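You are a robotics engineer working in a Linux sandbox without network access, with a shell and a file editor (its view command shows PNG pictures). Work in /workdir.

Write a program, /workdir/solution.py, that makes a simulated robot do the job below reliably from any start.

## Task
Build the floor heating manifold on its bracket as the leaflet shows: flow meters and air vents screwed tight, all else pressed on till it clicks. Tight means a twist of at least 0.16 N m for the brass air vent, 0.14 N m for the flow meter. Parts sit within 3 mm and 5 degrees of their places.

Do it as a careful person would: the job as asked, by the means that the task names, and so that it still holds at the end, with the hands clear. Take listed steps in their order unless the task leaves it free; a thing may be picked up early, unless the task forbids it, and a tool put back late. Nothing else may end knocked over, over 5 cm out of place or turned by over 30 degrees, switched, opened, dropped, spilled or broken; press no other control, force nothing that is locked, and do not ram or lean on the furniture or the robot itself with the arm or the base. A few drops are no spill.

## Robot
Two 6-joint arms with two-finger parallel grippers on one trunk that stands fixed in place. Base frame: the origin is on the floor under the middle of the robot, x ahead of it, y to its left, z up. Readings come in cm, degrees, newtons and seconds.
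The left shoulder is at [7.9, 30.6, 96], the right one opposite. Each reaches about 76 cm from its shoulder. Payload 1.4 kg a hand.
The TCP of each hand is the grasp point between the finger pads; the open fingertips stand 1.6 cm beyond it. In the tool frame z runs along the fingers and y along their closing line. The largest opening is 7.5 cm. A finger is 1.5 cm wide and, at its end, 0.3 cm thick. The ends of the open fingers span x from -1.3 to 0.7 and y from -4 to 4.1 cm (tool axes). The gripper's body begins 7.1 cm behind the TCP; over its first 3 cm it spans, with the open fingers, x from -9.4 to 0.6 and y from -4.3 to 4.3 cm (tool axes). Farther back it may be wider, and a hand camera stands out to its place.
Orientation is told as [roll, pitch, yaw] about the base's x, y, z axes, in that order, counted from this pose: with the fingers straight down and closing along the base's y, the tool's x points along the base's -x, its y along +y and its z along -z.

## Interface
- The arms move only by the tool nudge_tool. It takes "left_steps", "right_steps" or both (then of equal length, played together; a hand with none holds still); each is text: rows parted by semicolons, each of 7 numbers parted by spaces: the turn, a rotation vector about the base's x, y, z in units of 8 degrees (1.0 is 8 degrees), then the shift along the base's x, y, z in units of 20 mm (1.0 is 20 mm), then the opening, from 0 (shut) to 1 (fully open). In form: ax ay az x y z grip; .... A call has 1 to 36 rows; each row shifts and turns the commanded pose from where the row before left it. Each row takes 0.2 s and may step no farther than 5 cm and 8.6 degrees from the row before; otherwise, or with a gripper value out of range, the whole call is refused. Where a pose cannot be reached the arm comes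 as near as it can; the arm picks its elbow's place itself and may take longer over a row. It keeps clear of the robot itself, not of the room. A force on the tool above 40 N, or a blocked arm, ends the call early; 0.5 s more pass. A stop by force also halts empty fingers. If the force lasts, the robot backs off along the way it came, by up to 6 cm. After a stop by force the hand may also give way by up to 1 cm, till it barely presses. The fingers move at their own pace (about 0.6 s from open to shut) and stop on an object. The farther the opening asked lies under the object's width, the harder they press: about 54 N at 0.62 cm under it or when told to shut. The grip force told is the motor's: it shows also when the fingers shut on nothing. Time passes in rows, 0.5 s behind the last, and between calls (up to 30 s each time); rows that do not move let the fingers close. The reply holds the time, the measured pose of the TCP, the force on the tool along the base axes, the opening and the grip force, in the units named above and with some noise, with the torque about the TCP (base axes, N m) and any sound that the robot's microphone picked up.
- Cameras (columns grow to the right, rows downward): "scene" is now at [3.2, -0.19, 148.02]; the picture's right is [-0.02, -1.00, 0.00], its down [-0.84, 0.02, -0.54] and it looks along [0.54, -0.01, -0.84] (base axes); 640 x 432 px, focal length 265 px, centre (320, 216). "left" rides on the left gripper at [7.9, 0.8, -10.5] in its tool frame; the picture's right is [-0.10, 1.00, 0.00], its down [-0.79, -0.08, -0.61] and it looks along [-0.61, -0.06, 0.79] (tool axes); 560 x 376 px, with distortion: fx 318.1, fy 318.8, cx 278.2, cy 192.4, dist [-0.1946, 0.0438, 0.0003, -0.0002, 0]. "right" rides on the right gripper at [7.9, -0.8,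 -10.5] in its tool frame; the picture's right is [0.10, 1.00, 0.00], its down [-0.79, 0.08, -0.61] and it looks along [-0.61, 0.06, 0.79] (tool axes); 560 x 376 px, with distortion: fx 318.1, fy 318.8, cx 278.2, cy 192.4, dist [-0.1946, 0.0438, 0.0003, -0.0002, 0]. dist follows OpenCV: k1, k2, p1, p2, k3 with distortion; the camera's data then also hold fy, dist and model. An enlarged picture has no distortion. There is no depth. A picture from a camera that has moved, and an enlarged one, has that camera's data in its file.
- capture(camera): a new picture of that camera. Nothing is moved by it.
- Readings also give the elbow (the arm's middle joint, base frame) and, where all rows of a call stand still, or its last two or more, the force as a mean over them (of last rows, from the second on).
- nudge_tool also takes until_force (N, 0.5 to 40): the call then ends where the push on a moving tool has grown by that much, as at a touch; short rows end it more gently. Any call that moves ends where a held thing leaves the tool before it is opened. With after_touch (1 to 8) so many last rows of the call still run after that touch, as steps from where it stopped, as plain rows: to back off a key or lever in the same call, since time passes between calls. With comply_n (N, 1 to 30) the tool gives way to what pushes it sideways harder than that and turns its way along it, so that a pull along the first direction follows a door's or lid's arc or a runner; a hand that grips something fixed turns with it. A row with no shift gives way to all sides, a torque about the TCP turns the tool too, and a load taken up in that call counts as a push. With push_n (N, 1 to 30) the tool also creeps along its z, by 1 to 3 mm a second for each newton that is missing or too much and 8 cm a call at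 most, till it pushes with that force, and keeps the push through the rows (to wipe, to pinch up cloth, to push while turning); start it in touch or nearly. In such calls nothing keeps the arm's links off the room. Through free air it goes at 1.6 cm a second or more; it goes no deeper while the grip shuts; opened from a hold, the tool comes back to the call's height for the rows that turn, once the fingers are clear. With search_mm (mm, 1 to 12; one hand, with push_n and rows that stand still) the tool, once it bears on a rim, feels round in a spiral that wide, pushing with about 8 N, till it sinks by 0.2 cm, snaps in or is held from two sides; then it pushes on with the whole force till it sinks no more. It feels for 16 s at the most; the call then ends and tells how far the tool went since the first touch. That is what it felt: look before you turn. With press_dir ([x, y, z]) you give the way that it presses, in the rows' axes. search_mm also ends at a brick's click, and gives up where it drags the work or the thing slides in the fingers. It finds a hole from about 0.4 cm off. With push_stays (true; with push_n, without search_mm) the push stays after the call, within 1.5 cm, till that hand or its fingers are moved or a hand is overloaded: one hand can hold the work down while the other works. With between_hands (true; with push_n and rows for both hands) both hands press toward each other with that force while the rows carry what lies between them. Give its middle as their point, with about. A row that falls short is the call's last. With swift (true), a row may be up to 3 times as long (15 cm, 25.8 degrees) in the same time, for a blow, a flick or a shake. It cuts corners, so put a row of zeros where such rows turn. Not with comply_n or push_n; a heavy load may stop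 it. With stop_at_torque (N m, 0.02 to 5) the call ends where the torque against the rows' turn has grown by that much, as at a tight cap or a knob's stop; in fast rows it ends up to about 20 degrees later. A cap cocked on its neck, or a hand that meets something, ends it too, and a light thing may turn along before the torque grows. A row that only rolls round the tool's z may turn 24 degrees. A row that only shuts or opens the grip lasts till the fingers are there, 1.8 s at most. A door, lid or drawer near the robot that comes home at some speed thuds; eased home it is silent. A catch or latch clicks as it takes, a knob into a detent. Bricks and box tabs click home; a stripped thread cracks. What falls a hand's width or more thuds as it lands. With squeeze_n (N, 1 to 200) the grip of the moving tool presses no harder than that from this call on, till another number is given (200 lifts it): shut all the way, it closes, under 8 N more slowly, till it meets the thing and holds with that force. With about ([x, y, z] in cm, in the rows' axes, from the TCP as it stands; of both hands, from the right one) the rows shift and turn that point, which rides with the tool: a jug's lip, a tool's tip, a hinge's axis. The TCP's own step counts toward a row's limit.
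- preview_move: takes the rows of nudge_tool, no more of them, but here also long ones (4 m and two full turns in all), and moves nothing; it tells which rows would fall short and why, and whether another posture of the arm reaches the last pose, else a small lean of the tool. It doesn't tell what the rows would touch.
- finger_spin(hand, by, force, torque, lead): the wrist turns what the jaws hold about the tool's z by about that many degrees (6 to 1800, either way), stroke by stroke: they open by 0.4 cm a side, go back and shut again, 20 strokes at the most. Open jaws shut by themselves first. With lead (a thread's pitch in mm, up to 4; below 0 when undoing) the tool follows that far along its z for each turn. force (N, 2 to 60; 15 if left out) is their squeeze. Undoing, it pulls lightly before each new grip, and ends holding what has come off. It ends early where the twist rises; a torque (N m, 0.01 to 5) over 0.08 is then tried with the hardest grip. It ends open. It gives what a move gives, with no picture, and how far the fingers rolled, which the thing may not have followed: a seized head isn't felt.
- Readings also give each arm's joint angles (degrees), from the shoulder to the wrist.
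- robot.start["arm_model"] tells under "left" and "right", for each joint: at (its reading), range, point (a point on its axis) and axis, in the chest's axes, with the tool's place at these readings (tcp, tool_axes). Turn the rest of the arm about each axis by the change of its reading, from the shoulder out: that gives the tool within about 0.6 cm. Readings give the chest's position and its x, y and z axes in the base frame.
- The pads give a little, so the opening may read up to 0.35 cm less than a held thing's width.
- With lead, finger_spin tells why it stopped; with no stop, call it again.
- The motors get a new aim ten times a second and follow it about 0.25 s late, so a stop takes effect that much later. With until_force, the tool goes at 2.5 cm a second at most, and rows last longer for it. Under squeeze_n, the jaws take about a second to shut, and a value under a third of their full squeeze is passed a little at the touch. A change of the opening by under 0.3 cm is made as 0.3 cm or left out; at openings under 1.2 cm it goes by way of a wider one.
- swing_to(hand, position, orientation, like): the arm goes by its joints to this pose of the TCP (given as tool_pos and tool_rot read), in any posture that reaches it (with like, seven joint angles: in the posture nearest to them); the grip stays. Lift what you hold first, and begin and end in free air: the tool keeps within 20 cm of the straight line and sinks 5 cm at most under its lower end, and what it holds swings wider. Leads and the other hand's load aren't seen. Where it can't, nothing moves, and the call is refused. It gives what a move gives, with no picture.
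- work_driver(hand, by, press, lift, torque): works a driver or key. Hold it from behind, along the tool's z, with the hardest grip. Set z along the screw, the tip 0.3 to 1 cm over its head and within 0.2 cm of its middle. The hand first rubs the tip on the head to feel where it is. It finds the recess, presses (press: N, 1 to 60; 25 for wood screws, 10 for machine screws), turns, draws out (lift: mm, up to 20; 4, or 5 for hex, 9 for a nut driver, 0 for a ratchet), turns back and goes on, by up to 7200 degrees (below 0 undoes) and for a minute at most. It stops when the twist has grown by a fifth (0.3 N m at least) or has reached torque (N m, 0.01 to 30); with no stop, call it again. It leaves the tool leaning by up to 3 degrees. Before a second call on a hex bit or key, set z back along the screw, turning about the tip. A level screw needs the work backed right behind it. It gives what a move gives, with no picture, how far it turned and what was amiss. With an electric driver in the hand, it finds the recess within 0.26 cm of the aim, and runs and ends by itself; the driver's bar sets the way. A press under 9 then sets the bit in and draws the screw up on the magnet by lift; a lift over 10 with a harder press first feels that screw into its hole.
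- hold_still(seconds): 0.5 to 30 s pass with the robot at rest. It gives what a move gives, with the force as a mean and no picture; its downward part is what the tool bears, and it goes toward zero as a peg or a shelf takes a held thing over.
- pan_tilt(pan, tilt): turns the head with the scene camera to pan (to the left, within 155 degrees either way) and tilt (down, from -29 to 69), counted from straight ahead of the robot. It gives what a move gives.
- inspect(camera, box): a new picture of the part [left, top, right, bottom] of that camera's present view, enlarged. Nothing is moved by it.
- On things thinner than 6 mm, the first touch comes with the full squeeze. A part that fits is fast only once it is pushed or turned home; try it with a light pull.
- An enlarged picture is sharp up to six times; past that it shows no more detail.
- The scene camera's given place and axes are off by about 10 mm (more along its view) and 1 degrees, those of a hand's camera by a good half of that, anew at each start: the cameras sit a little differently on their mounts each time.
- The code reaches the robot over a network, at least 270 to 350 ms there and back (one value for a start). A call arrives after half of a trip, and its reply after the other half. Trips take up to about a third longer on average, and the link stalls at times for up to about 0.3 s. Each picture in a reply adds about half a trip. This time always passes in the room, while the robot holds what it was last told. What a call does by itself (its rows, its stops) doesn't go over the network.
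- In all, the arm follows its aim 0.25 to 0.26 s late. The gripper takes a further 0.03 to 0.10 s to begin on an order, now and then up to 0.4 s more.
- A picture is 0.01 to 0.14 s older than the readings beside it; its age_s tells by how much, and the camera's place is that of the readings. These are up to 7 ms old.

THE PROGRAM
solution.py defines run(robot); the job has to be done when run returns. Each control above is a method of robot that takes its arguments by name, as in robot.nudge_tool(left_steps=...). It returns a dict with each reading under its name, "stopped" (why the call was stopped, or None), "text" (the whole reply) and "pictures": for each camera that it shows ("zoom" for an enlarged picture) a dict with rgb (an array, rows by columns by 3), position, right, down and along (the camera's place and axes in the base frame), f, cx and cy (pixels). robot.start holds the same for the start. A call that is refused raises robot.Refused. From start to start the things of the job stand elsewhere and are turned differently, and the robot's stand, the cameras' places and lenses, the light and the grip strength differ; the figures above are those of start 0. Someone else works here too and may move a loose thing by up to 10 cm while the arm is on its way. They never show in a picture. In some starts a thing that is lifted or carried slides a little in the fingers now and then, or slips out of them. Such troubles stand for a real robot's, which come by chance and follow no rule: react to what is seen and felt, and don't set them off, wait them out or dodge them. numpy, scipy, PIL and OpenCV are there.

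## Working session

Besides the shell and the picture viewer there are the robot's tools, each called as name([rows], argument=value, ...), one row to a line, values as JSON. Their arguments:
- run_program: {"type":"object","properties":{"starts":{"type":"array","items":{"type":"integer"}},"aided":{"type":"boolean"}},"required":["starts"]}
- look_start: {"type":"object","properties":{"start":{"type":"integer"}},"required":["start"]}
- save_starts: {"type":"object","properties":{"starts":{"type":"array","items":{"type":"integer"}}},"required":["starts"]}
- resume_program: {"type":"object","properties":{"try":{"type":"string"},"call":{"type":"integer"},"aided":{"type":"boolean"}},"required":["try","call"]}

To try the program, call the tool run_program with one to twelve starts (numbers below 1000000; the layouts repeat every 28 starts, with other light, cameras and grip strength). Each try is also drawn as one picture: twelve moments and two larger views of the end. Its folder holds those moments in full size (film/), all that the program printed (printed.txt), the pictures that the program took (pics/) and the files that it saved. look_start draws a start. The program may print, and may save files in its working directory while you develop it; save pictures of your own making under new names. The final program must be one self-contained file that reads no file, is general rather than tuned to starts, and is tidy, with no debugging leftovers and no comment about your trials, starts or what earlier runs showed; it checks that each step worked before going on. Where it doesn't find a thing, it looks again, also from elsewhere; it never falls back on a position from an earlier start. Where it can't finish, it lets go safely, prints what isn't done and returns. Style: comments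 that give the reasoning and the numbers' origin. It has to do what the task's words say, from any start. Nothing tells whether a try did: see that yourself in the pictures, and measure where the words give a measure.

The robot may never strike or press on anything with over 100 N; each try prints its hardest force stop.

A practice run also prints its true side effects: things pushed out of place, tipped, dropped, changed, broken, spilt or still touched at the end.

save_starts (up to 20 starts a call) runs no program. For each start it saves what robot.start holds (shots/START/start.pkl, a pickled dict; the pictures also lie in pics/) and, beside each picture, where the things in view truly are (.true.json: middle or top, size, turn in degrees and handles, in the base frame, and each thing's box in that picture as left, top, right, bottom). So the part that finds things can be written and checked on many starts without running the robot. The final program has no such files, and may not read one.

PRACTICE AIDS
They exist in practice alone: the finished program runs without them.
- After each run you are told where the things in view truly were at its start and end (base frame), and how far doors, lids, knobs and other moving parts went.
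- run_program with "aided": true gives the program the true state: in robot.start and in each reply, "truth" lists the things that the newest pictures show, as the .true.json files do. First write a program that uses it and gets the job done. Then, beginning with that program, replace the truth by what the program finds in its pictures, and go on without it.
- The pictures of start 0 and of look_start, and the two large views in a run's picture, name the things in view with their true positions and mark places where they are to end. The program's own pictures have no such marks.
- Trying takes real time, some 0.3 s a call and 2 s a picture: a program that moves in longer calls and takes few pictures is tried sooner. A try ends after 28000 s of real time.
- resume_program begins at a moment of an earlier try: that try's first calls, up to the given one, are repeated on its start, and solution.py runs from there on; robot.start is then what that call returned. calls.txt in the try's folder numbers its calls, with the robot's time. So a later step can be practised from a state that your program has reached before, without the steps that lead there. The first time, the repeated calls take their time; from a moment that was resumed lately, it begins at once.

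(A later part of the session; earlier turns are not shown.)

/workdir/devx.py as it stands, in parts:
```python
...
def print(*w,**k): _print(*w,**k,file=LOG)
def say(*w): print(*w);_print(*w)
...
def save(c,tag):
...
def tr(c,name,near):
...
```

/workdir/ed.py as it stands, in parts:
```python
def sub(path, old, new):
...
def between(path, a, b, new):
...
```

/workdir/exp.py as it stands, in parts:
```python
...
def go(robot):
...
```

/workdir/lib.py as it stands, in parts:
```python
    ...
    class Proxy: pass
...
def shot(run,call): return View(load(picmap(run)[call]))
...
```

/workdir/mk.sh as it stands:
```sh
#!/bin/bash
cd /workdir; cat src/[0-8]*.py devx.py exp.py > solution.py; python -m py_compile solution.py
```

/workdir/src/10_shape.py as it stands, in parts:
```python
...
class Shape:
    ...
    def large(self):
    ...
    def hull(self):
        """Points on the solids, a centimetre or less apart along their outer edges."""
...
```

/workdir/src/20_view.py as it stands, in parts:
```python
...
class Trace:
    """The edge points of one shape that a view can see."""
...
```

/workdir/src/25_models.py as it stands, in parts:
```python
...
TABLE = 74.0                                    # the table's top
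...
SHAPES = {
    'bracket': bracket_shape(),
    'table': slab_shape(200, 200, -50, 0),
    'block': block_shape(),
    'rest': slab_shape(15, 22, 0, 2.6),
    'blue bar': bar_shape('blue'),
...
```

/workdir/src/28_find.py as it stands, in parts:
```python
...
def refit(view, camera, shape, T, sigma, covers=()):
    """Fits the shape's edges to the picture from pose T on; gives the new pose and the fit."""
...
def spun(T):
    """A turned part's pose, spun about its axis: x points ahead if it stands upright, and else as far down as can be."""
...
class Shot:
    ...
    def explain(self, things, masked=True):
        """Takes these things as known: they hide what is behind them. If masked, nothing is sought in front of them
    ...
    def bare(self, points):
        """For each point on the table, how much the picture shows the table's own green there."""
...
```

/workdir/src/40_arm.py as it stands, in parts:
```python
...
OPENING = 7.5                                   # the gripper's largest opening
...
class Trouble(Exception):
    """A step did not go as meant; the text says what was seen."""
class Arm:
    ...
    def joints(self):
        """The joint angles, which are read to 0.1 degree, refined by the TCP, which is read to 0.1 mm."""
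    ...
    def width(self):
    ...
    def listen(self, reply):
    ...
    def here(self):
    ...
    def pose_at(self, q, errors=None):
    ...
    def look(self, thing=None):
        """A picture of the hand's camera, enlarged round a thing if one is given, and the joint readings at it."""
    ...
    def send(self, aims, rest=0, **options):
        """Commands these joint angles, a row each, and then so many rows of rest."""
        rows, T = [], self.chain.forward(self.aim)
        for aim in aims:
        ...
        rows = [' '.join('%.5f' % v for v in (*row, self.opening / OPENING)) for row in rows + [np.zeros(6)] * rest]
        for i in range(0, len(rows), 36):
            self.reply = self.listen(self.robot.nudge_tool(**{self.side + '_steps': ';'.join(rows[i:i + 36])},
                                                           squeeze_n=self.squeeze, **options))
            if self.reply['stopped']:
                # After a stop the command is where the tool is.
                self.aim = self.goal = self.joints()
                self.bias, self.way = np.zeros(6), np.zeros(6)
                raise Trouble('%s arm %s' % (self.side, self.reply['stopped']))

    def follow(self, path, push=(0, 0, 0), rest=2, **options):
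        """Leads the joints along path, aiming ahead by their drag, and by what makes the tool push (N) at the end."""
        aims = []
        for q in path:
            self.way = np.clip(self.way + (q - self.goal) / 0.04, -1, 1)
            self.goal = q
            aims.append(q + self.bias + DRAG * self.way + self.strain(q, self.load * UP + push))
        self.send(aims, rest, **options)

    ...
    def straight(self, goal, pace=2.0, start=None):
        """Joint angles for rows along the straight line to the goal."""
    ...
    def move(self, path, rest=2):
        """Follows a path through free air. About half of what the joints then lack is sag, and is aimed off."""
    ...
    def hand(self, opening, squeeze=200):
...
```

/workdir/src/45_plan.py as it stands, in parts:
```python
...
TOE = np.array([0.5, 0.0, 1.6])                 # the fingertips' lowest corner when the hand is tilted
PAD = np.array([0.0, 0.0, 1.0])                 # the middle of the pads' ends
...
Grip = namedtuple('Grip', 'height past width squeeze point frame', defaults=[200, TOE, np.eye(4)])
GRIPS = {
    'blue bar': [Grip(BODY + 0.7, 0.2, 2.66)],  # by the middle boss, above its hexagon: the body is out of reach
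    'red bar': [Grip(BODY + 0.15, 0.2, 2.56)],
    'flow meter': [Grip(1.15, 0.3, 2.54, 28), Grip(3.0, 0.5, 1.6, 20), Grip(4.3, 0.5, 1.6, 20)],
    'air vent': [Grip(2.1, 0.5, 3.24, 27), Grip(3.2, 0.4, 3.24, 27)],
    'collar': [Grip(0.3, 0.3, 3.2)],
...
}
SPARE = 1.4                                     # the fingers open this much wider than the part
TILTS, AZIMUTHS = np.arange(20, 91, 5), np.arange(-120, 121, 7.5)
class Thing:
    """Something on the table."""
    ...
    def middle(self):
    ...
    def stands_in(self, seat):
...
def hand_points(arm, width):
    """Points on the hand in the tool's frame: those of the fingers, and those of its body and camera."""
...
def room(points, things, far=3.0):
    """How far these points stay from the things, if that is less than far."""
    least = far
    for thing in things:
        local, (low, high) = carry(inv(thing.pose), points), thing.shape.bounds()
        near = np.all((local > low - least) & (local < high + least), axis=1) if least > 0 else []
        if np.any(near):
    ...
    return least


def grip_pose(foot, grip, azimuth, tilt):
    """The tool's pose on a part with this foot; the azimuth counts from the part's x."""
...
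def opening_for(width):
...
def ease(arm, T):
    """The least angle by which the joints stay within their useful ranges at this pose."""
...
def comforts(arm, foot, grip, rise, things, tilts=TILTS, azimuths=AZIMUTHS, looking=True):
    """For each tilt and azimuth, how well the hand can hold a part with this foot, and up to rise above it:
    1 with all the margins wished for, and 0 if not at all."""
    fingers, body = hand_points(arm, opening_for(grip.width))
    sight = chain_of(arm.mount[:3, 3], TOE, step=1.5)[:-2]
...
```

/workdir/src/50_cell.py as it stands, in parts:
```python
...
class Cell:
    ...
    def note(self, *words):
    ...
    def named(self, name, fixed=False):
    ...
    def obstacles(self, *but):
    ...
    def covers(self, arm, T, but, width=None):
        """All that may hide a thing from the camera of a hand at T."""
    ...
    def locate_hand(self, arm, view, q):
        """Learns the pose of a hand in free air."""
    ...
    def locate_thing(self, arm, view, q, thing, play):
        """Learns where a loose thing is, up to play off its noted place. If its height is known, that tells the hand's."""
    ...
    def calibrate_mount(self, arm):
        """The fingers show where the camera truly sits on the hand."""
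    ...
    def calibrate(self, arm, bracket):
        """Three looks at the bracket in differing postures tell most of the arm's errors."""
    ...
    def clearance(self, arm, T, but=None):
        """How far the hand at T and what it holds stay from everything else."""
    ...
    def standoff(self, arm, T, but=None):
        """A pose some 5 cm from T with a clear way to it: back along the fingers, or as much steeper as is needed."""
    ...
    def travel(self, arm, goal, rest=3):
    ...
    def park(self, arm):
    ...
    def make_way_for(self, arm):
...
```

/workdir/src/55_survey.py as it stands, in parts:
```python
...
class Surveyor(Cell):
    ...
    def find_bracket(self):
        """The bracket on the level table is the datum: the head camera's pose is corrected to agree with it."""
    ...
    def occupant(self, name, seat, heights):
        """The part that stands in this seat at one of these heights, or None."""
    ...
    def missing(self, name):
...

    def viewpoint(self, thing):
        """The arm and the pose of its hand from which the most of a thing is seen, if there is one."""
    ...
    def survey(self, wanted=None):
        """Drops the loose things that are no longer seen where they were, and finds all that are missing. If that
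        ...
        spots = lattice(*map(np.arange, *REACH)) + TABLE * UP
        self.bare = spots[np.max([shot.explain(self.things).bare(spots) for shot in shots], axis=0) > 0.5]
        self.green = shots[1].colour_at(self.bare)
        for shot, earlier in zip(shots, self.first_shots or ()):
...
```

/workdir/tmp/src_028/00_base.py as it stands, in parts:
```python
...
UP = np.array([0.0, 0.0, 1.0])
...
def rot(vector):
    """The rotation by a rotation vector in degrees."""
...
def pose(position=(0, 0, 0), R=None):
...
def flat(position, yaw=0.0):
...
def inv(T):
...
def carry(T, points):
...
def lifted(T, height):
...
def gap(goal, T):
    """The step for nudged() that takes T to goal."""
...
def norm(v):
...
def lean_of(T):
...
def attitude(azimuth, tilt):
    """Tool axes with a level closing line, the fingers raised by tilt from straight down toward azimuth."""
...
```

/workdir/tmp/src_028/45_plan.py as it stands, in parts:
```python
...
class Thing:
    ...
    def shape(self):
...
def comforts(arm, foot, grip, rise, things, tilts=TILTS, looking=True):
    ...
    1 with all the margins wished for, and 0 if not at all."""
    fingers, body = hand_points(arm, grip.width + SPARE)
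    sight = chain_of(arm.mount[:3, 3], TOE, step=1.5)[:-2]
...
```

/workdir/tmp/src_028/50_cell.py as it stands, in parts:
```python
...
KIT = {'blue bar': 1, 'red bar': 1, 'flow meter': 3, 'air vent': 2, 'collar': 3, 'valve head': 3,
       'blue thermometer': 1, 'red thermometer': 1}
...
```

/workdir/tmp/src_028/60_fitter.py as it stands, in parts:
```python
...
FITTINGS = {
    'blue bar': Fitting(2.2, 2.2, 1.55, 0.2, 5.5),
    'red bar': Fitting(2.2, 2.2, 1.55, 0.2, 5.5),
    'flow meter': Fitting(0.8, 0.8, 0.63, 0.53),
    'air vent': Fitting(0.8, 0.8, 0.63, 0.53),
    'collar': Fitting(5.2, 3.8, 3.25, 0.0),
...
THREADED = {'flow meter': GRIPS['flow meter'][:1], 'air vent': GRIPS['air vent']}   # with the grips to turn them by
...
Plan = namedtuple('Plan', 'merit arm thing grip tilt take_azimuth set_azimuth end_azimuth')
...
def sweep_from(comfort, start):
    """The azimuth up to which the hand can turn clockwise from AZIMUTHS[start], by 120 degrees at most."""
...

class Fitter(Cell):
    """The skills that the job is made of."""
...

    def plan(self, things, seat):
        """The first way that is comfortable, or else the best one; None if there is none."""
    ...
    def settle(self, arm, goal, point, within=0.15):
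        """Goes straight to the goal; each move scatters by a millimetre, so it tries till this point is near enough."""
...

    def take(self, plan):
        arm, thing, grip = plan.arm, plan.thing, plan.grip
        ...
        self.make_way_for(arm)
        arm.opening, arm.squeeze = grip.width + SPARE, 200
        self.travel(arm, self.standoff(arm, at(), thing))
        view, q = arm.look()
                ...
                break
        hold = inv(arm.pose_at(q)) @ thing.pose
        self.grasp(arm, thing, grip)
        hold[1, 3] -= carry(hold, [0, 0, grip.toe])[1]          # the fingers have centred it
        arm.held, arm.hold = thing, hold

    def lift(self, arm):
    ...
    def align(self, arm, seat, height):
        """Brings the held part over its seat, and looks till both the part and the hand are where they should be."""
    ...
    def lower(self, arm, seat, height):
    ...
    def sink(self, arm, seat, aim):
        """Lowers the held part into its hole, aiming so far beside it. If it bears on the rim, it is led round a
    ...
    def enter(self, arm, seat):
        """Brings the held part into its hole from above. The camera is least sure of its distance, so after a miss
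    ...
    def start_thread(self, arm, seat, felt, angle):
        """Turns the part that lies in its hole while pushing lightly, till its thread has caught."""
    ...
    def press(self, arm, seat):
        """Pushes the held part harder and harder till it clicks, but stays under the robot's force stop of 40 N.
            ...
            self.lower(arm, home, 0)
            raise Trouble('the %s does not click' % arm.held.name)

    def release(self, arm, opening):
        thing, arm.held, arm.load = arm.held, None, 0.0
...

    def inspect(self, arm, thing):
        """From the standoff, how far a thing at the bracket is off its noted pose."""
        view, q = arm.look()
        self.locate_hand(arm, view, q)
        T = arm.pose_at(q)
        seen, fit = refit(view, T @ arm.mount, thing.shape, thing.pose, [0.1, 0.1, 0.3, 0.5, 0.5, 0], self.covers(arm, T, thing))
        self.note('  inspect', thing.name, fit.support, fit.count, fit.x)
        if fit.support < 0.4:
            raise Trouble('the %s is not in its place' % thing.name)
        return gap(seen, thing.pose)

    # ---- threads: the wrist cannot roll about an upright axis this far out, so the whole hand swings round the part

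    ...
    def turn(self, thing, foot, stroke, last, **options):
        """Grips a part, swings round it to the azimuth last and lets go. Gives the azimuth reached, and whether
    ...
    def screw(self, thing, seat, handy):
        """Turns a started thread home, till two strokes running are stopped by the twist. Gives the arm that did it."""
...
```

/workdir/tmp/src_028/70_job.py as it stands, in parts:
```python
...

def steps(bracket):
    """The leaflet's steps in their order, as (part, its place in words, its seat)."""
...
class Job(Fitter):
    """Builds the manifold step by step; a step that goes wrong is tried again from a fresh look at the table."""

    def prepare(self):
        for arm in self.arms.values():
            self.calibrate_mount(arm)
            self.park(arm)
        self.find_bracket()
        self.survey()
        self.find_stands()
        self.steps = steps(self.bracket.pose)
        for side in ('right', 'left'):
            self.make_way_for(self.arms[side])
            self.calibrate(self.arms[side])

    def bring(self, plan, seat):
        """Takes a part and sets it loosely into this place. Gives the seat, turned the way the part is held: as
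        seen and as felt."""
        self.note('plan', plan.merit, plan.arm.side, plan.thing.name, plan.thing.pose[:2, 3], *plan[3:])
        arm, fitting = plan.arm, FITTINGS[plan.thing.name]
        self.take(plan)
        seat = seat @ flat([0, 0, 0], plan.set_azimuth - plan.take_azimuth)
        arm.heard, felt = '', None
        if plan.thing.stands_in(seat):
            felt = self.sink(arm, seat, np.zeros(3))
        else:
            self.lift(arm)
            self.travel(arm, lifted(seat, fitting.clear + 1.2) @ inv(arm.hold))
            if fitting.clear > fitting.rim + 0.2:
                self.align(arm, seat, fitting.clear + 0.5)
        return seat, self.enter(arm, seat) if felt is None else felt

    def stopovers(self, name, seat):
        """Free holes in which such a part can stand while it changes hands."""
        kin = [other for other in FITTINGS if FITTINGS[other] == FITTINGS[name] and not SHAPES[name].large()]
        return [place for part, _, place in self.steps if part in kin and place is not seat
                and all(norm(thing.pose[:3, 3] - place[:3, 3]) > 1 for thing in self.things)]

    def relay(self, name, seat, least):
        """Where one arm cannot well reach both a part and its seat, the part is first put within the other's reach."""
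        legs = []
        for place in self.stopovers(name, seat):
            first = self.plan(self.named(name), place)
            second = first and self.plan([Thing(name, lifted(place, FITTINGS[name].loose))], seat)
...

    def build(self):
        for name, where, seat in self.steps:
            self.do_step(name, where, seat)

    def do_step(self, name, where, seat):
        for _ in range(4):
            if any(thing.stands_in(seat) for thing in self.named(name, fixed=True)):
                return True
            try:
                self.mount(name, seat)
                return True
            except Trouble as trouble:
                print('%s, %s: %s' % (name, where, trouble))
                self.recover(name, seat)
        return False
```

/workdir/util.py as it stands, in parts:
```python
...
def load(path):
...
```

```bash
cd /workdir && cat > tmp/e1.py <<'EOF'
from ed import *
sub('45_plan.py','''SPARE = 1.4                                     # the fingers open''','''

def pinches(*stations, length=None):
    """Gentle grips from any side at these (height, width), and from end to end if the part's length is given."""
    grips = [Grip(height, 0, width, 20, PAD) for height, width in stations]
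    return grips + [Grip(0, 0, length, 20, PAD, pose([0, 0, length / 2], rot([0, -90, 0]) @ rot([0, 0, way])))
                    for way in (-90, 90) if length]


# For a part that has fallen over: the grips to pick it up by, and the leans at which it can be laid down again.
# It rests at 0 or 90 degrees, or on two of its rims; from 100 it drops to 90 without toppling.
FALLEN = {
    'flow meter': (pinches((1.7, 2.54), (4.2, 1.6), length=6.4), (98,)),
    'air vent': (pinches((2.7, 3.24), (3.9, 3.24), length=5.8), (90, 100)),
    'collar': (pinches((0.7, 3.2), (1.1, 3.2), length=1.8), (0, 90, 100)),
    'valve head': (pinches((2.2, 4.0), (3.6, 4.0), length=5.4), (0, 90, 100)),
    'blue thermometer': (pinches((2.2, 4.0), (2.8, 4.0)), (48, 90, 100)),
    'red thermometer': (pinches((2.2, 4.0), (2.8, 4.0)), (48, 90, 100)),
}
SPARE = 1.4                                     # the fingers open''')
sub('55_survey.py','''        self.bare = spots[np.max([shot.explain(self.things).bare(spots) for shot in shots], axis=0) > 0.5]
''','''        bare = np.max([shot.explain(self.things).bare(spots) for shot in shots], axis=0) > 0.5
        self.bare, self.leeway = spots[bare], cKDTree(spots[~bare]).query(spots[bare])[0]
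''')
between('60_fitter.py','class Fitter','    def plan(self','''def regripped(place, plan):
    """The place, spun about the part's axis by as much as the plan turns the part."""
    return place @ flat([0, 0, 0], plan.set_azimuth - plan.take_azimuth)


class Fitter(Surveyor):
    """The skills that the job is made of."""

    def settings(self, arm, grip, things, seat):
        """The tilts at which this arm can set one of these like things into the seat, and their rows of comforts."""
        name = things[0].name
        sets = comforts(arm, seat, grip, FITTINGS[name].clear + 1.0, self.obstacles(*things) + [Thing(name, seat)]
                        + [thing for thing in things if not thing.stands_in(seat)])
        return TILTS[sets.any(1)], sets[sets.any(1)]

    def plans(self, arm, grip, things, seat):
        """The ways for this arm to bring one of these like things to the seat with this grip."""
        tilts, sets = self.settings(arm, grip, things, seat)
        for thing in sorted(things, key=lambda thing: norm(thing.pose[:3, 3] - arm.chain.points[0])) if len(tilts) else ():
            takes, puts = comforts(arm, thing.pose, grip, 2.5, self.obstacles(), tilts), sets
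            one_heading = thing.shape.large() or thing.stands_in(seat)
            if one_heading:
                takes = puts = np.minimum(takes, sets)
            # Among equals, take the middle of what is possible; to start a thread, leave room to turn.
            takes, puts = (c + 0.2 * cv2.GaussianBlur(c, (0, 0), 1.5) * (c > 0) for c in (takes, puts))
            plans = []
            for tilt, take, put, comfort in zip(tilts, takes, puts, sets):
                ends = np.array([sweep_from(comfort, k) for k in range(len(AZIMUTHS))])
                put = put * (0.4 + 0.6 * np.minimum((AZIMUTHS - ends) / 75, 1) if thing.name in THREADED else 1)
                if take.any() and put.any():
                    plans.append(Plan(min(take.max(), put.max()) - 0.004 * abs(tilt - 40), arm, thing, grip, tilt,
                                      AZIMUTHS[(put if one_heading else take).argmax()], AZIMUTHS[put.argmax()],
                                      ends[put.argmax()]))
            yield from sorted(plans, key=lambda plan: -plan.merit)[:1]

''')
sub('60_fitter.py','''        arm.opening, arm.squeeze = grip.width + SPARE, 200
''','''        arm.opening, arm.squeeze = opening_for(grip.width), 200
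''')
sub('60_fitter.py','''        hold[1, 3] -= carry(hold, [0, 0, grip.toe])[1]          # the fingers have centred it
''','''        hold[1, 3] -= carry(hold @ grip.frame, grip.height * UP)[1]         # the fingers have centred it
''')
s=open('/workdir/src/60_fitter.py').read().replace('grip.width + SPARE','opening_for(grip.width)');open('/workdir/src/60_fitter.py','w').write(s)
sub('60_fitter.py','''    def inspect(self, arm, thing):''','''    def put(self, arm, T):
        """Sets the held part down at pose T, where it need not enter anything, and lets go."""
        thing = arm.held
        self.lift(arm)
        self.travel(arm, lifted(T, 2.5) @ inv(arm.hold))
        self.align(arm, T, 1.2)
        self.lower(arm, T, -0.1)
        thing.pose, thing.level = T if thing.shape.large() else spun(T), False
        self.release(arm, opening_for(arm.width()))
        self.find_again(arm, *arm.look(), thing, 0.6)

    def inspect(self, arm, thing):''')
between('60_fitter.py','    def take(self, plan):','        hold = inv(arm.pose_at(q))','''    def find_again(self, arm, view, q, thing, play):
        if not (self.locate_thing(arm, view, q, thing, play) or self.locate_thing(arm, view, q, thing, 3 * play)):
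            raise Trouble('the %s is not where it was' % thing.name)

    def take(self, plan):
        """Closes in on a part in three steps, with a look at each, and grips it."""
        self.note('plan', plan.merit, plan.arm.side, plan.thing.name, plan.thing.pose[:2, 3], lean_of(plan.thing.pose), plan.grip[:3], *plan[4:])
        arm, thing, grip = plan.arm, plan.thing, plan.grip

        def at():
            return grip_pose(thing.pose, grip, plan.take_azimuth, plan.tilt)

        self.make_way_for(arm)
        arm.opening, arm.squeeze = opening_for(grip.width), 200
        self.travel(arm, self.standoff(arm, at(), thing))
        self.find_again(arm, *arm.look(), thing, 0.4)
        arm.move(arm.straight(lifted(at(), 1.0), 1.5), rest=3)
        self.find_again(arm, *arm.look(), thing, 0.2)
        for _ in range(3):
            self.settle(arm, at(), TOE)
            view, q = arm.look(thing)
            self.find_again(arm, view, q, thing, 0.2)
            miss = carry(arm.pose_at(q), TOE) - carry(at(), TOE)
            if norm(miss[:2]) < 0.25 and abs(miss[2]) < 0.17:
                break
''')
between('70_job.py','    def prepare(self):',None,'''    def prepare(self):
        for arm in self.arms.values():
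            self.calibrate_mount(arm)
            self.park(arm)
        bracket = self.find_bracket()
        self.steps = steps(bracket)
        for arm in self.arms.values():
            self.make_way_for(arm)
            self.calibrate(arm, bracket)
        self.survey()

    def bring(self, plan, seat):
        """Takes a part and sets it loosely into this place. Gives the seat, turned the way the part is held: as
        seen and as felt."""
        arm, thing, fitting = plan.arm, plan.thing, FITTINGS[plan.thing.name]
        self.take(plan)
        turned, felt, arm.heard = regripped(seat, plan), None, ''
        if thing.stands_in(seat):
            felt = self.sink(arm, turned, np.zeros(3))
        else:
            self.lift(arm)
            self.travel(arm, lifted(turned, fitting.clear + 1.2) @ inv(arm.hold))
            if fitting.clear > fitting.rim + 0.2:
                self.align(arm, turned, fitting.clear + 0.5)
        felt = self.enter(arm, turned) if felt is None else felt
        thing.pose, thing.level = lifted(seat, fitting.loose), False
        return turned, felt

    def stopovers(self, name, seat):
        """Free holes in which such a part can stand while it changes hands."""
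        kin = [other for other in FITTINGS if FITTINGS[other] == FITTINGS[name] and not SHAPES[name].large()]
        return [place for part, _, place in self.steps if part in kin and place is not seat
                and all(norm(thing.pose[:3, 3] - place[:3, 3]) > 1 for thing in self.things)]

    def relay(self, name, seat, least):
        """Where one arm cannot well reach both a part and its seat, the part is first put within the other's reach."""
        legs = []
        for place in self.stopovers(name, seat):
            first = self.plan(self.named(name), place)
            second = first and self.plan([Thing(name, lifted(place, FITTINGS[name].loose))], seat)
            if second and min(first.merit, second.merit) > least:
                legs.append((min(first.merit, second.merit), first, place))
        if legs:
            _, first, place = max(legs, key=lambda leg: leg[0])
            self.bring(first, place)
            self.release(first.arm, opening_for(first.grip.width))
        return bool(legs)

    def lays(self, thing, seat):
        """Poses in which the part would rest well within the bare table near the robot, the most promising first,
        each with how well it could be brought from there to its seat."""
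        spots = {np.argmax(np.minimum(self.leeway, 6) - 0.25 * np.linalg.norm(self.bare - [41, y, TABLE], axis=1))
                 for y in range(-36, 37, 12)}
        ways = [(arm, grip, *self.settings(arm, grip, [thing], seat)) for arm in self.arms.values() for grip in GRIPS[thing.name]]
        others, lays = self.obstacles(thing), []
        for spot, lean, heading in product(self.bare[list(spots)], FALLEN[thing.name][1], range(0, 360, 30)):
            T = flat(spot, heading) @ pose(R=rot([0, lean, 0])) @ pose(-thing.shape.middle())
            T = lifted(T, TABLE - carry(T, thing.shape.hull())[:, 2].min())
            if room(carry(T, thing.shape.hull()), others[1:]) > 1.5:
                onward = [np.minimum(comforts(arm, T, grip, 2.5, others, tilts, [0])[:, 0], sets.max(1)).max()
                          for arm, grip, tilts, sets in ways if len(tilts)]
                lays.append((max(onward, default=0), T))
        return sorted(lays, key=lambda lay: -lay[0])

    def turning(self, thing, seat):
        """The best way to pick up a fallen part and lay it down anew, as (plan, its new pose); None if there is none."""
        picks, best, tilts = [], None, np.arange(-180, 180, 5)
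        for arm, grip in product(self.arms.values(), FALLEN[thing.name][0]):
            # Across its axis a part can be gripped from all round, from end to end only in one way.
            around = np.arange(-180, 180, 15) if lean_of(grip.frame) < 1 else np.zeros(1, int)
            takes = comforts(arm, thing.pose, grip, 2.5, self.obstacles(), tilts, around)
            picks += [(arm, grip, around, tilts[takes.any(1)], takes[takes.any(1)])] if takes.any() else []
        for onward, T in self.lays(thing, seat) if picks else ():
            if best and best[0].merit > 0.8 * (0.15 + onward):
                break
            for arm, grip, around, tilts, takes in picks:
                level = around[around % 180 == 0]               # with the closing line level
                puts = comforts(arm, T, grip, 2.5, self.obstacles(thing), tilts, level, looking=False)
                both = np.minimum(takes.max(1), puts.max(1))
                k = both.argmax()
                if both[k] * (0.15 + onward) > (best[0].merit if best else 0):
                    best = Plan(both[k] * (0.15 + onward), arm, thing, grip, tilts[k], around[takes[k].argmax()],
                                level[puts[k].argmax()], None), T
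        return best

    def turn_over(self, things, seat):
        """The hand must come at a part in the same way when it takes it and when it sets it. If the part lies so
        that this cannot be, it is laid down in a better way."""
        for thing in things if things[0].name in FALLEN else ():
            turning = self.turning(thing, seat)
            if turning:
                self.take(turning[0])
                self.put(turning[0].arm, regripped(turning[1], turning[0]))
                return True
        return False

    def choose(self, name, seat):
        """The way to bring a part to this seat; one that stands there already comes first."""
        things = [thing for thing in self.named(name) if thing.stands_in(seat)] or self.named(name)
        if not things:
            raise Trouble('no %s is in sight' % name)
        plan = self.plan(things, seat)
        for _ in range(3):
            if plan and (plan.merit > 0.15 or things[0].stands_in(seat)):
                break
            if not self.relay(name, seat, plan.merit + 0.1 if plan else -1) and (plan or not self.turn_over(things, seat)):
                break
            plan = self.plan(things, seat)
        if not plan:
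            raise Trouble('no hand can bring the %s to its place' % name)
        return plan

    def mount(self, name, seat):
        arm, thing = None, next((thing for thing in self.named(name) if thing.started and thing.stands_in(seat)), None)
        if not thing:
            plan = self.choose(name, seat)
            arm, thing = plan.arm, plan.thing
            turned, felt = self.bring(plan, seat)
            if name in THREADED:
                self.start_thread(arm, turned, felt, plan.end_azimuth - plan.set_azimuth)
            else:
                self.press(arm, felt)
            self.release(arm, opening_for(plan.grip.width))
        if name in THREADED:
            arm = self.screw(thing, seat, arm)
        thing.pose = seat
        self.inspect(arm, thing)
        thing.fixed = True

    def free_hands(self):
        """Sets back what a hand still holds, unless it stands in its hole, and takes both hands clear."""
        for arm in self.arms.values():
            with suppress(Trouble):
                if arm.held and arm.width() > 1:
                    off = gap(arm.here() @ arm.hold, arm.held.pose)
                    if norm(off[:2]) > 1 or off[2] > 1:
                        self.put(arm, arm.held.pose)
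            if arm.held and arm.width() <= 1:
                self.things.remove(arm.held)
            with suppress(Trouble):
                if arm.opening < 1 or self.clearance(arm, arm.here()) < 1:
                    self.release(arm, opening_for(arm.width()) if arm.opening < 1 else arm.opening)
            with suppress(Trouble):
                self.park(arm)

    def recover(self, name, seat):
        """After a mishap the part may be anywhere, also in its hole or a neighbouring one."""
        self.things = [thing for thing in self.things if thing.name != name or thing.fixed or thing.started or thing.level]
        for place in [seat] + self.stopovers(name, seat):
            if self.missing(name) and not any(thing.stands_in(place) and thing.name == name for thing in self.things):
                thing = self.occupant(name, place, {0.0, FITTINGS[name].loose, FITTINGS[name].rim})
                self.things += [thing] if thing else []
        self.survey(wanted=name)

    def do_step(self, name, where, seat):
        """Mounts one part, trying again after each mishap. Tells whether it is in its place."""
        for attempt in range(TRIES):
            try:
                if attempt:
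                    self.recover(name, seat)
                self.mount(name, seat)
                return True
            except Trouble as trouble:
                print('%s, %s: %s' % (name, where, trouble))
                self.free_hands()
        return False
''')
sub('70_job.py','def steps(bracket):','TRIES = 8                                       # for each step\n\n\ndef steps(bracket):')
between('60_fitter.py','    def inspect(self, arm, thing):','    # ---- threads','''    def inspect(self, arm, thing):
        """Makes sure from the standoff that a thing at the bracket is at its noted pose."""
        view, q = arm.look()
        self.locate_hand(arm, view, q)
        T = arm.pose_at(q)
        seen, fit = refit(view, T @ arm.mount, thing.shape, thing.pose, [0.1, 0.1, 0.3, 0.5, 0.5, 0], self.covers(arm, T, thing))
        self.note('  inspect', thing.name, fit.support, fit.count, fit.x)
        if fit.support < 0.4 or norm(fit.x[:3]) > 0.35:
            raise Trouble('the %s is not in its place' % thing.name)

''')
EOF
PYTHONPATH=/workdir python tmp/e1.py && grep -h "inspect" runs/02[67]_start*/log.txt | awk '{$1="";$2="";print}' | sort | cut -c1-110 | awk 'NR%2==0' | head -70
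```

```text
  inspect air vent 0.67 114 [-0.04 -0.02 0.1 -0.17 -0.03 0. ]
  inspect air vent 0.7 140 [ 0. 0.01 -0.03 0.09 0.04 -0. ]
  inspect air vent 0.71 143 [-0.1 -0.02 0.08 0.07 -0.53 -0. ]
  inspect air vent 0.73 153 [-0.07 -0.03 0.04 0.08 0.02 -0. ]
  inspect blue bar 0.71 360 [ 0.02 -0.01 0.08 -0.1 0.24 0. ]
  inspect blue bar 0.78 350 [ 0.02 0. 0.07 -0.15 0.09 0. ]
  inspect blue bar 0.82 350 [ 0.02 0.06 0.08 -0.09 0.19 0. ]
  inspect blue bar 0.83 463 [ 0.02 0.09 0.09 0.11 0.15 -0. ]
  inspect blue bar 0.83 465 [ 0.04 0.04 0.08 -0.07 0.09 0. ]
  inspect blue thermometer 0.64 164 [-0.04 0.09 0.1 0.18 0.12 0. ]
  inspect blue thermometer 0.68 162 [ 0. 0.05 0.12 -0.01 -0.49 0. ]
  inspect blue thermometer 0.74 166 [ 0.07 0.01 0.01 -0.11 0.53 -0. ]
  inspect blue thermometer 0.82 152 [ 0.01 0.03 0.08 -0.08 -0.01 0. ]
  inspect collar 0.63 104 [-0.09 0.02 0.06 0.01 -0.43 0. ]
  inspect collar 0.65 86 [-0.08 -0.03 0.03 0. -0.14 -0. ]
  inspect collar 0.7 85 [-0.07 -0.04 0.04 0. -0.09 0. ]
  inspect collar 0.71 84 [-0.03 0.01 0.03 0.07 -0.2 0. ]
  inspect collar 0.73 70 [-0.09 -0. 0.05 0.02 -0.08 0. ]
  inspect collar 0.74 85 [-0.09 -0.07 0.04 -0.05 -0.08 -0. ]
  inspect collar 0.77 81 [-0.07 -0.06 0.04 0.07 -0.33 -0. ]
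  inspect collar 0.79 83 [-0.11 -0.02 0.06 -0.03 -0.26 0. ]
  inspect collar 0.81 102 [-0.09 0.03 0.06 0.13 -0.06 0. ]
  inspect collar 0.85 82 [-0.06 -0.01 0.01 0.27 -0.19 0. ]
  inspect flow meter 0.68 126 [-0.02 -0.01 0.01 0.04 -0.03 0. ]
  inspect flow meter 0.69 122 [ 0.01 -0.02 0.01 0.05 0.02 -0. ]
  inspect flow meter 0.79 121 [ 0. -0.03 0.01 0.17 0.08 -0. ]
  inspect flow meter 0.79 126 [-0.06 -0. 0. -0.36 0.05 -0. ]
  inspect flow meter 0.81 127 [-0.05 -0. -0. -0.26 -0.01 0. ]
  inspect flow meter 0.83 129 [-0.07 -0.02 0.02 -0.42 0.09 0. ]
  inspect red bar 0.74 624 [ 0.03 0.05 0.13 0.1 0.22 -0. ]
  inspect red bar 0.77 662 [-0.02 -0.03 0.06 -0.07 -0.01 0. ]
  inspect red bar 0.8 650 [ 0.04 -0.03 0.04 -0.16 0.12 0. ]
  inspect red bar 0.81 657 [ 0.01 -0.03 0.05 -0. -0.01 0. ]
  inspect red bar 0.82 634 [ 0. 0.05 0.08 -0.17 0.14 0. ]
  inspect red thermometer 0.63 156 [ 0.02 0.01 0.04 -0.17 0.3 -0. ]
  inspect red thermometer 0.7 156 [ 0.04 0. 0.06 -0.25 -0.13 0. ]
  inspect red thermometer 0.8 156 [ 0.06 0.07 0.08 -0.45 0.68 0. ]
  inspect valve head 0.64 203 [-0.05 -0.06 0.03 -0.17 -0.25 -0. ]
  inspect valve head 0.66 205 [-0.03 -0.05 0.01 0.32 -0.13 0. ]
  inspect valve head 0.67 220 [-0.09 -0.16 0.27 -0.33 0.22 -0. ]
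  inspect valve head 0.72 221 [-0.08 -0.09 0.16 0.01 0.06 0. ]
  inspect valve head 0.79 206 [-0.02 -0.11 0.09 0.5 -0.49 0. ]
  inspect valve head 0.82 201 [-0.08 -0.04 0.02 -0.29 -0.1 0. ]
  inspect valve head 0.82 208 [-0.03 -0.07 0.06 -0.1 -0.3 0. ]
  inspect valve head 0.82 214 [-0.02 -0.09 0.09 -0.39 0.1 0. ]
  inspect valve head 0.85 204 [-0.05 -0.08 0.02 -0.38 -0.2 0. ]
```

```bash
cd /workdir && cat > tmp/e2.py <<'EOF'
from ed import *
import re
for f in ('45_plan.py','55_survey.py','60_fitter.py','70_job.py'):
    s=open('/workdir/src/'+f).read().replace('.started','.caught');open('/workdir/src/'+f,'w').write(s)
sub('45_plan.py','self.caught = False                    # its thread has caught','self.caught = False                     # its thread has caught, or it has clicked')
between('60_fitter.py','    def inspect(self, arm, thing):','    # ---- threads','''    def in_place(self, arm, thing):
        """Whether this hand's camera sees a thing at the bracket at its noted pose."""
        view, q = arm.look()
        self.locate_hand(arm, view, q)
        T = arm.pose_at(q)
        _, fit = refit(view, T @ arm.mount, thing.shape, thing.pose, [0.1, 0.1, 0.3, 0.5, 0.5, 0], self.covers(arm, T, thing))
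        self.note('  inspect', thing.name, fit.support, fit.count, fit.x)
        return fit.support > 0.4 and norm(fit.x[:3]) < 0.4

    def inspect(self, arm, thing):
        """Makes sure of a mounted part: from where the hand has let go of it, or else from elsewhere."""
        if not (arm and self.in_place(arm, thing)):
            arm = self.go_to_see(thing)
            if not (arm and self.in_place(arm, thing)):
                thing.caught = False
                raise Trouble('the %s is not in its place' % thing.name)

''')
sub('60_fitter.py','''            raise Trouble('the %s does not click' % arm.held.name)
''','''            raise Trouble('the %s does not click' % arm.held.name)
        arm.held.caught = True
''')
sub('60_fitter.py','arm.held, arm.hold = thing, hold','arm.held, arm.hold, thing.level = thing, hold, False')
sub('60_fitter.py','thing.pose, thing.level = T if thing.shape.large() else spun(T), False','thing.pose = T if thing.shape.large() else spun(T)')
sub('70_job.py','thing.pose, thing.level = lifted(seat, fitting.loose), False','thing.pose = lifted(seat, fitting.loose)')
between('55_survey.py','    def viewpoint(self, thing):','        view, q = arm.look()','''    def go_to_see(self, thing):
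        """Takes a hand to where its camera sees the most of a thing. Gives that arm, or None if there is no such place."""
        views = []
        for arm, turn, tilt, distance in product(self.arms.values(), range(-50, 51, 25), (5, 20, 35), (10, 14, 19)):
            ahead = thing.middle() - arm.chain.points[0]
            R = attitude(np.degrees(np.arctan2(ahead[1], ahead[0])) + turn, tilt)
            T = pose(thing.middle() - distance * R @ arm.mount[:3, 2], R)
            if ease(arm, T) > 5 and room(carry(T, np.vstack(hand_points(arm, OPENING))), self.obstacles()) > 2.5:
                covers = self.covers(arm, T, thing, OPENING)
                seen = Trace(arm.first_view, thing.shape, inv(T @ arm.mount) @ thing.pose, covers).votes.sum()
                views.append((seen * (1 - 0.002 * abs(turn)), arm, T))
        _, arm, T = max(views, key=lambda view: view[0], default=(0, None, None))
        if arm:
            self.make_way_for(arm)
            arm.opening = OPENING
            self.travel(arm, T)
        return arm

    def hand_shot(self, thing):
        """A shot of a thing from close by, with the camera's colours matched to the head's on the bare table."""
        arm = self.go_to_see(thing)
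        if arm is None:
            return None
''')
between('40_arm.py','''        for i in range(0, len(rows), 36):''','    def follow','''        for i in range(0, len(rows), 36):
            try:
                self.reply = self.listen(self.robot.nudge_tool(**{self.side + '_steps': ';'.join(rows[i:i + 36])},
                                                               squeeze_n=self.squeeze, **options))
                stopped = self.reply['stopped']
            except self.robot.Refused as refusal:
                stopped = 'refused: %s' % refusal
            if stopped:
                # After a stop the command is where the tool is.
                self.aim = self.goal = self.joints()
                self.bias, self.way = np.zeros(6), np.zeros(6)
                raise Trouble('%s arm %s' % (self.side, stopped))
        if self.held and self.width() < 1:      # the thinnest grip is 1.6 cm wide
            raise Trouble('the %s has left the fingers' % self.held.name)

''')
between('70_job.py','    def free_hands(self):','    def recover','''    def free_hands(self):
        """Sets back what a hand still holds, unless it stands in its hole, and takes both hands clear."""
        for arm in self.arms.values():
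            with suppress(Trouble):
                if arm.held:
                    arm.hand(0, arm.squeeze)    # this tells if the fingers are empty
                    off = gap(arm.here() @ arm.hold, arm.held.pose)
                    if norm(off[:2]) > 1 or off[2] > 1:
                        self.put(arm, arm.held.pose)
            with suppress(Trouble):
                if arm.opening < 1 or self.clearance(arm, arm.here()) < 1:
                    self.release(arm, opening_for(arm.width()) if arm.opening < 1 else arm.opening)
            with suppress(Trouble):
                self.park(arm)

''')
between('70_job.py','''        plan = self.plan(things, seat)
        for _ in range(3):''','''        if not plan:
            raise''','''        plan = self.plan(things, seat)
        for _ in range(3):
            if plan and (plan.merit > 0.15 or things[0].stands_in(seat)):
                break
            if not (self.relay(name, seat, plan.merit + 0.1 if plan else -1)
                    or self.turn_over([thing for thing in things if not (plan and thing.level)], seat)):
                break
            plan = self.plan(things, seat)
''')
sub('70_job.py','''        for thing in things if things[0].name in FALLEN else ():
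            turning = self.turning(thing, seat)
''','''        for thing in things:
            turning = thing.name in FALLEN and self.turning(thing, seat)
''')
open('/workdir/src/70_job.py','a').write('''
    def build(self):
        """Does the steps in their order, up to the first that cannot be done. Gives those that are left."""
        try:
            self.prepare()
        except Trouble as trouble:
            print(trouble)
            self.free_hands()
            return steps(np.eye(4))
        for done, step in enumerate(self.steps):
            if not self.do_step(*step):
                return self.steps[done:]
        self.free_hands()
        return []


def run(robot):
    left = Job(robot).build()
    print('Not done: ' + '; '.join('%s (%s)' % step[:2] for step in left) if left else 'The manifold is built.')
''')
EOF
PYTHONPATH=/workdir python tmp/e2.py && cp exp.py tmp/exp_drops.py && cat > exp.py <<'EOF'
_do=Job.do_step
def _do_step(self,name,where,seat):
    i=[k for k,s in enumerate(self.steps) if s[2] is seat][0]
    print('=== STEP',i,name,where);t0=self.robot.t
    ok=_do(self,name,where,seat)
    print('DONE' if ok else 'FAILED',i,name,'%.0f s'%(self.robot.t-t0),tr(self,name,seat[:3,3]))
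    save(self,str(i));return ok
Job.do_step=_do_step
_prep=Job.prepare
def _prepare(self): _prep(self);save(self,'prep')
Job.prepare=_prepare
def go(robot):
    c=Job(Proxy(robot));left=c.build();say('LEFT',[s[:2] for s in left],'t',c.robot.t)
EOF
./mk.sh && cat > t20.py <<'EOF'
# offline: turn-over planning for the emulated drops of run 028, from their true poses
from lib import *
import os
st=sys.argv[1]
D=pickle.load(open(f'runs/028_start{st}/drops.pkl','rb'))
print([ (t['name'],t['centre'],t['yaw'],t['tilt']) for t in D[-1]['truth'] if t['tilt']>10]); print(D[-1]['truth'][0].keys())
EOF
python t20.py 0; cat t13.py
```

```text
[]
# general search for fallen parts on the drop pictures
exec(open('t12.py').read().split("if __name__")[0])
ims=[]
for st in map(int,sys.argv[1:]):
    shots0,tr0,c=data(st,0);n=len(pickle.load(open(f'runs/028_start{st}/drops.pkl','rb')))//3
    shots,tr,c=data(st,n-1);t0=time.time()
    base=[t for t in c.things if not t.fixed];known=[c.bracket]+c.stands
    # frame offset
    P=np.array([t.shape.middle(t.pose) for t in base]);Q=np.array([min((u['centre'] for u in tr0 if u['name']==t.name),key=lambda q:norm(np.array(q)-t.shape.middle(t.pose)),default=[0,0,0]) for t in base])
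    ok=np.linalg.norm(P-Q,axis=1)<4;A=np.linalg.lstsq(np.c_[Q[ok,:2],np.ones(ok.sum())],P[ok,:2],rcond=None)[0]
    line=[]
    for t in base:
        s=max(shots,key=lambda s:s.margin(t.shape.middle(t.pose))).explain([c.bracket]+c.stands)
        m,T=s.judge(t.shape,t.pose,[.3,.3,.1,1.5,1.5,1]);still=any(u['name']==t.name and u['tilt']<5 and norm(np.r_[u['centre'][:2],1]@A-t.shape.middle(t.pose)[:2])<.8 and abs(u['centre'][2]-t.shape.middle(t.pose)[2])<.6 for u in tr)
        if tr and ((m>.4)!=still or .3<m<.48): line.append('V %s %.2f %s'%(t.name,m,still))
        if m>.4 or t.shape.large(): known.append(Thing(t.name,T if m>.4 else max(s.best(t.shape,s.sweep(t.shape,[centred(t.shape,rot([0,0,y])@rot([0,r,0]),TABLE+5.8) for y in range(60,121,4) for r in (0,-60,60)]),4,[.3,.3,.3,3,8,3]),key=lambda f:f[0])[1]))
    for s,s0 in zip(shots,shots0): s.discount(s0.explain(c.things+c.stands))
    for name,count in KIT.items():
        miss=count-sum(t.name==name for t in known);sh=SHAPES[name]
        if not miss or sh.large(): continue
        rests=[centred(sh,R,TABLE+2.5) for R in attitudes()]
        found=sorted(((m,T,s) for s in shots for m,T in s.explain(known).best(sh,s.sweep(sh,rests),3*miss+4,[.3,.3,.3,6,6,6])),key=lambda f:-f[0])
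        got=[]
        for m,T,s in found:
            mid=sh.middle(T)
            if any(norm(mid-g)<2 for g in got) or len(got)>miss: continue
            got.append(mid)
            def err(u):
                q=np.r_[np.r_[u['centre'][:2],1]@A,u['centre'][2]];r=unit(mid-s.camera[:3,3]);return norm(np.cross(q-mid,r))
            u=min((u for u in tr if u['name']==name),key=err,default=None)
            line.append('%s%s %.2f e%.1f %d/%d'%('' if len(got)<=miss else 'x',name[-6:],m,err(u) if u else -1,lean_of(T),u['tilt'] if u else -1))
            if len(got)<=miss and m>.3: known.append(Thing(name,T))
    print(st,'%.0fs'%(time.time()-t0),' | '.join(line))Traceback (most recent call last):
  File "/workdir/t20.py", line 6, in <module>
    print([ (t['name'],t['centre'],t['yaw'],t['tilt']) for t in D[-1]['truth'] if t['tilt']>10]); print(D[-1]['truth'][0].keys())
                                                                                                        ~~~~~~~~~~~~~~^^^
IndexError: list index out of range
```

```bash
cd /workdir && cp exp.py tmp/exp_full.py && cat >> exp.py <<'EOF'
def go(robot):
    c=Job(Proxy(robot));c.prepare();say('missing',[(n,c.missing(n)) for n in KIT if c.missing(n)],'nonlevel',[t.name for t in c.things if not t.level],'t',c.robot.t,'cpu',time.process_time())
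EOF
./mk.sh
```

```text
(no output)
```

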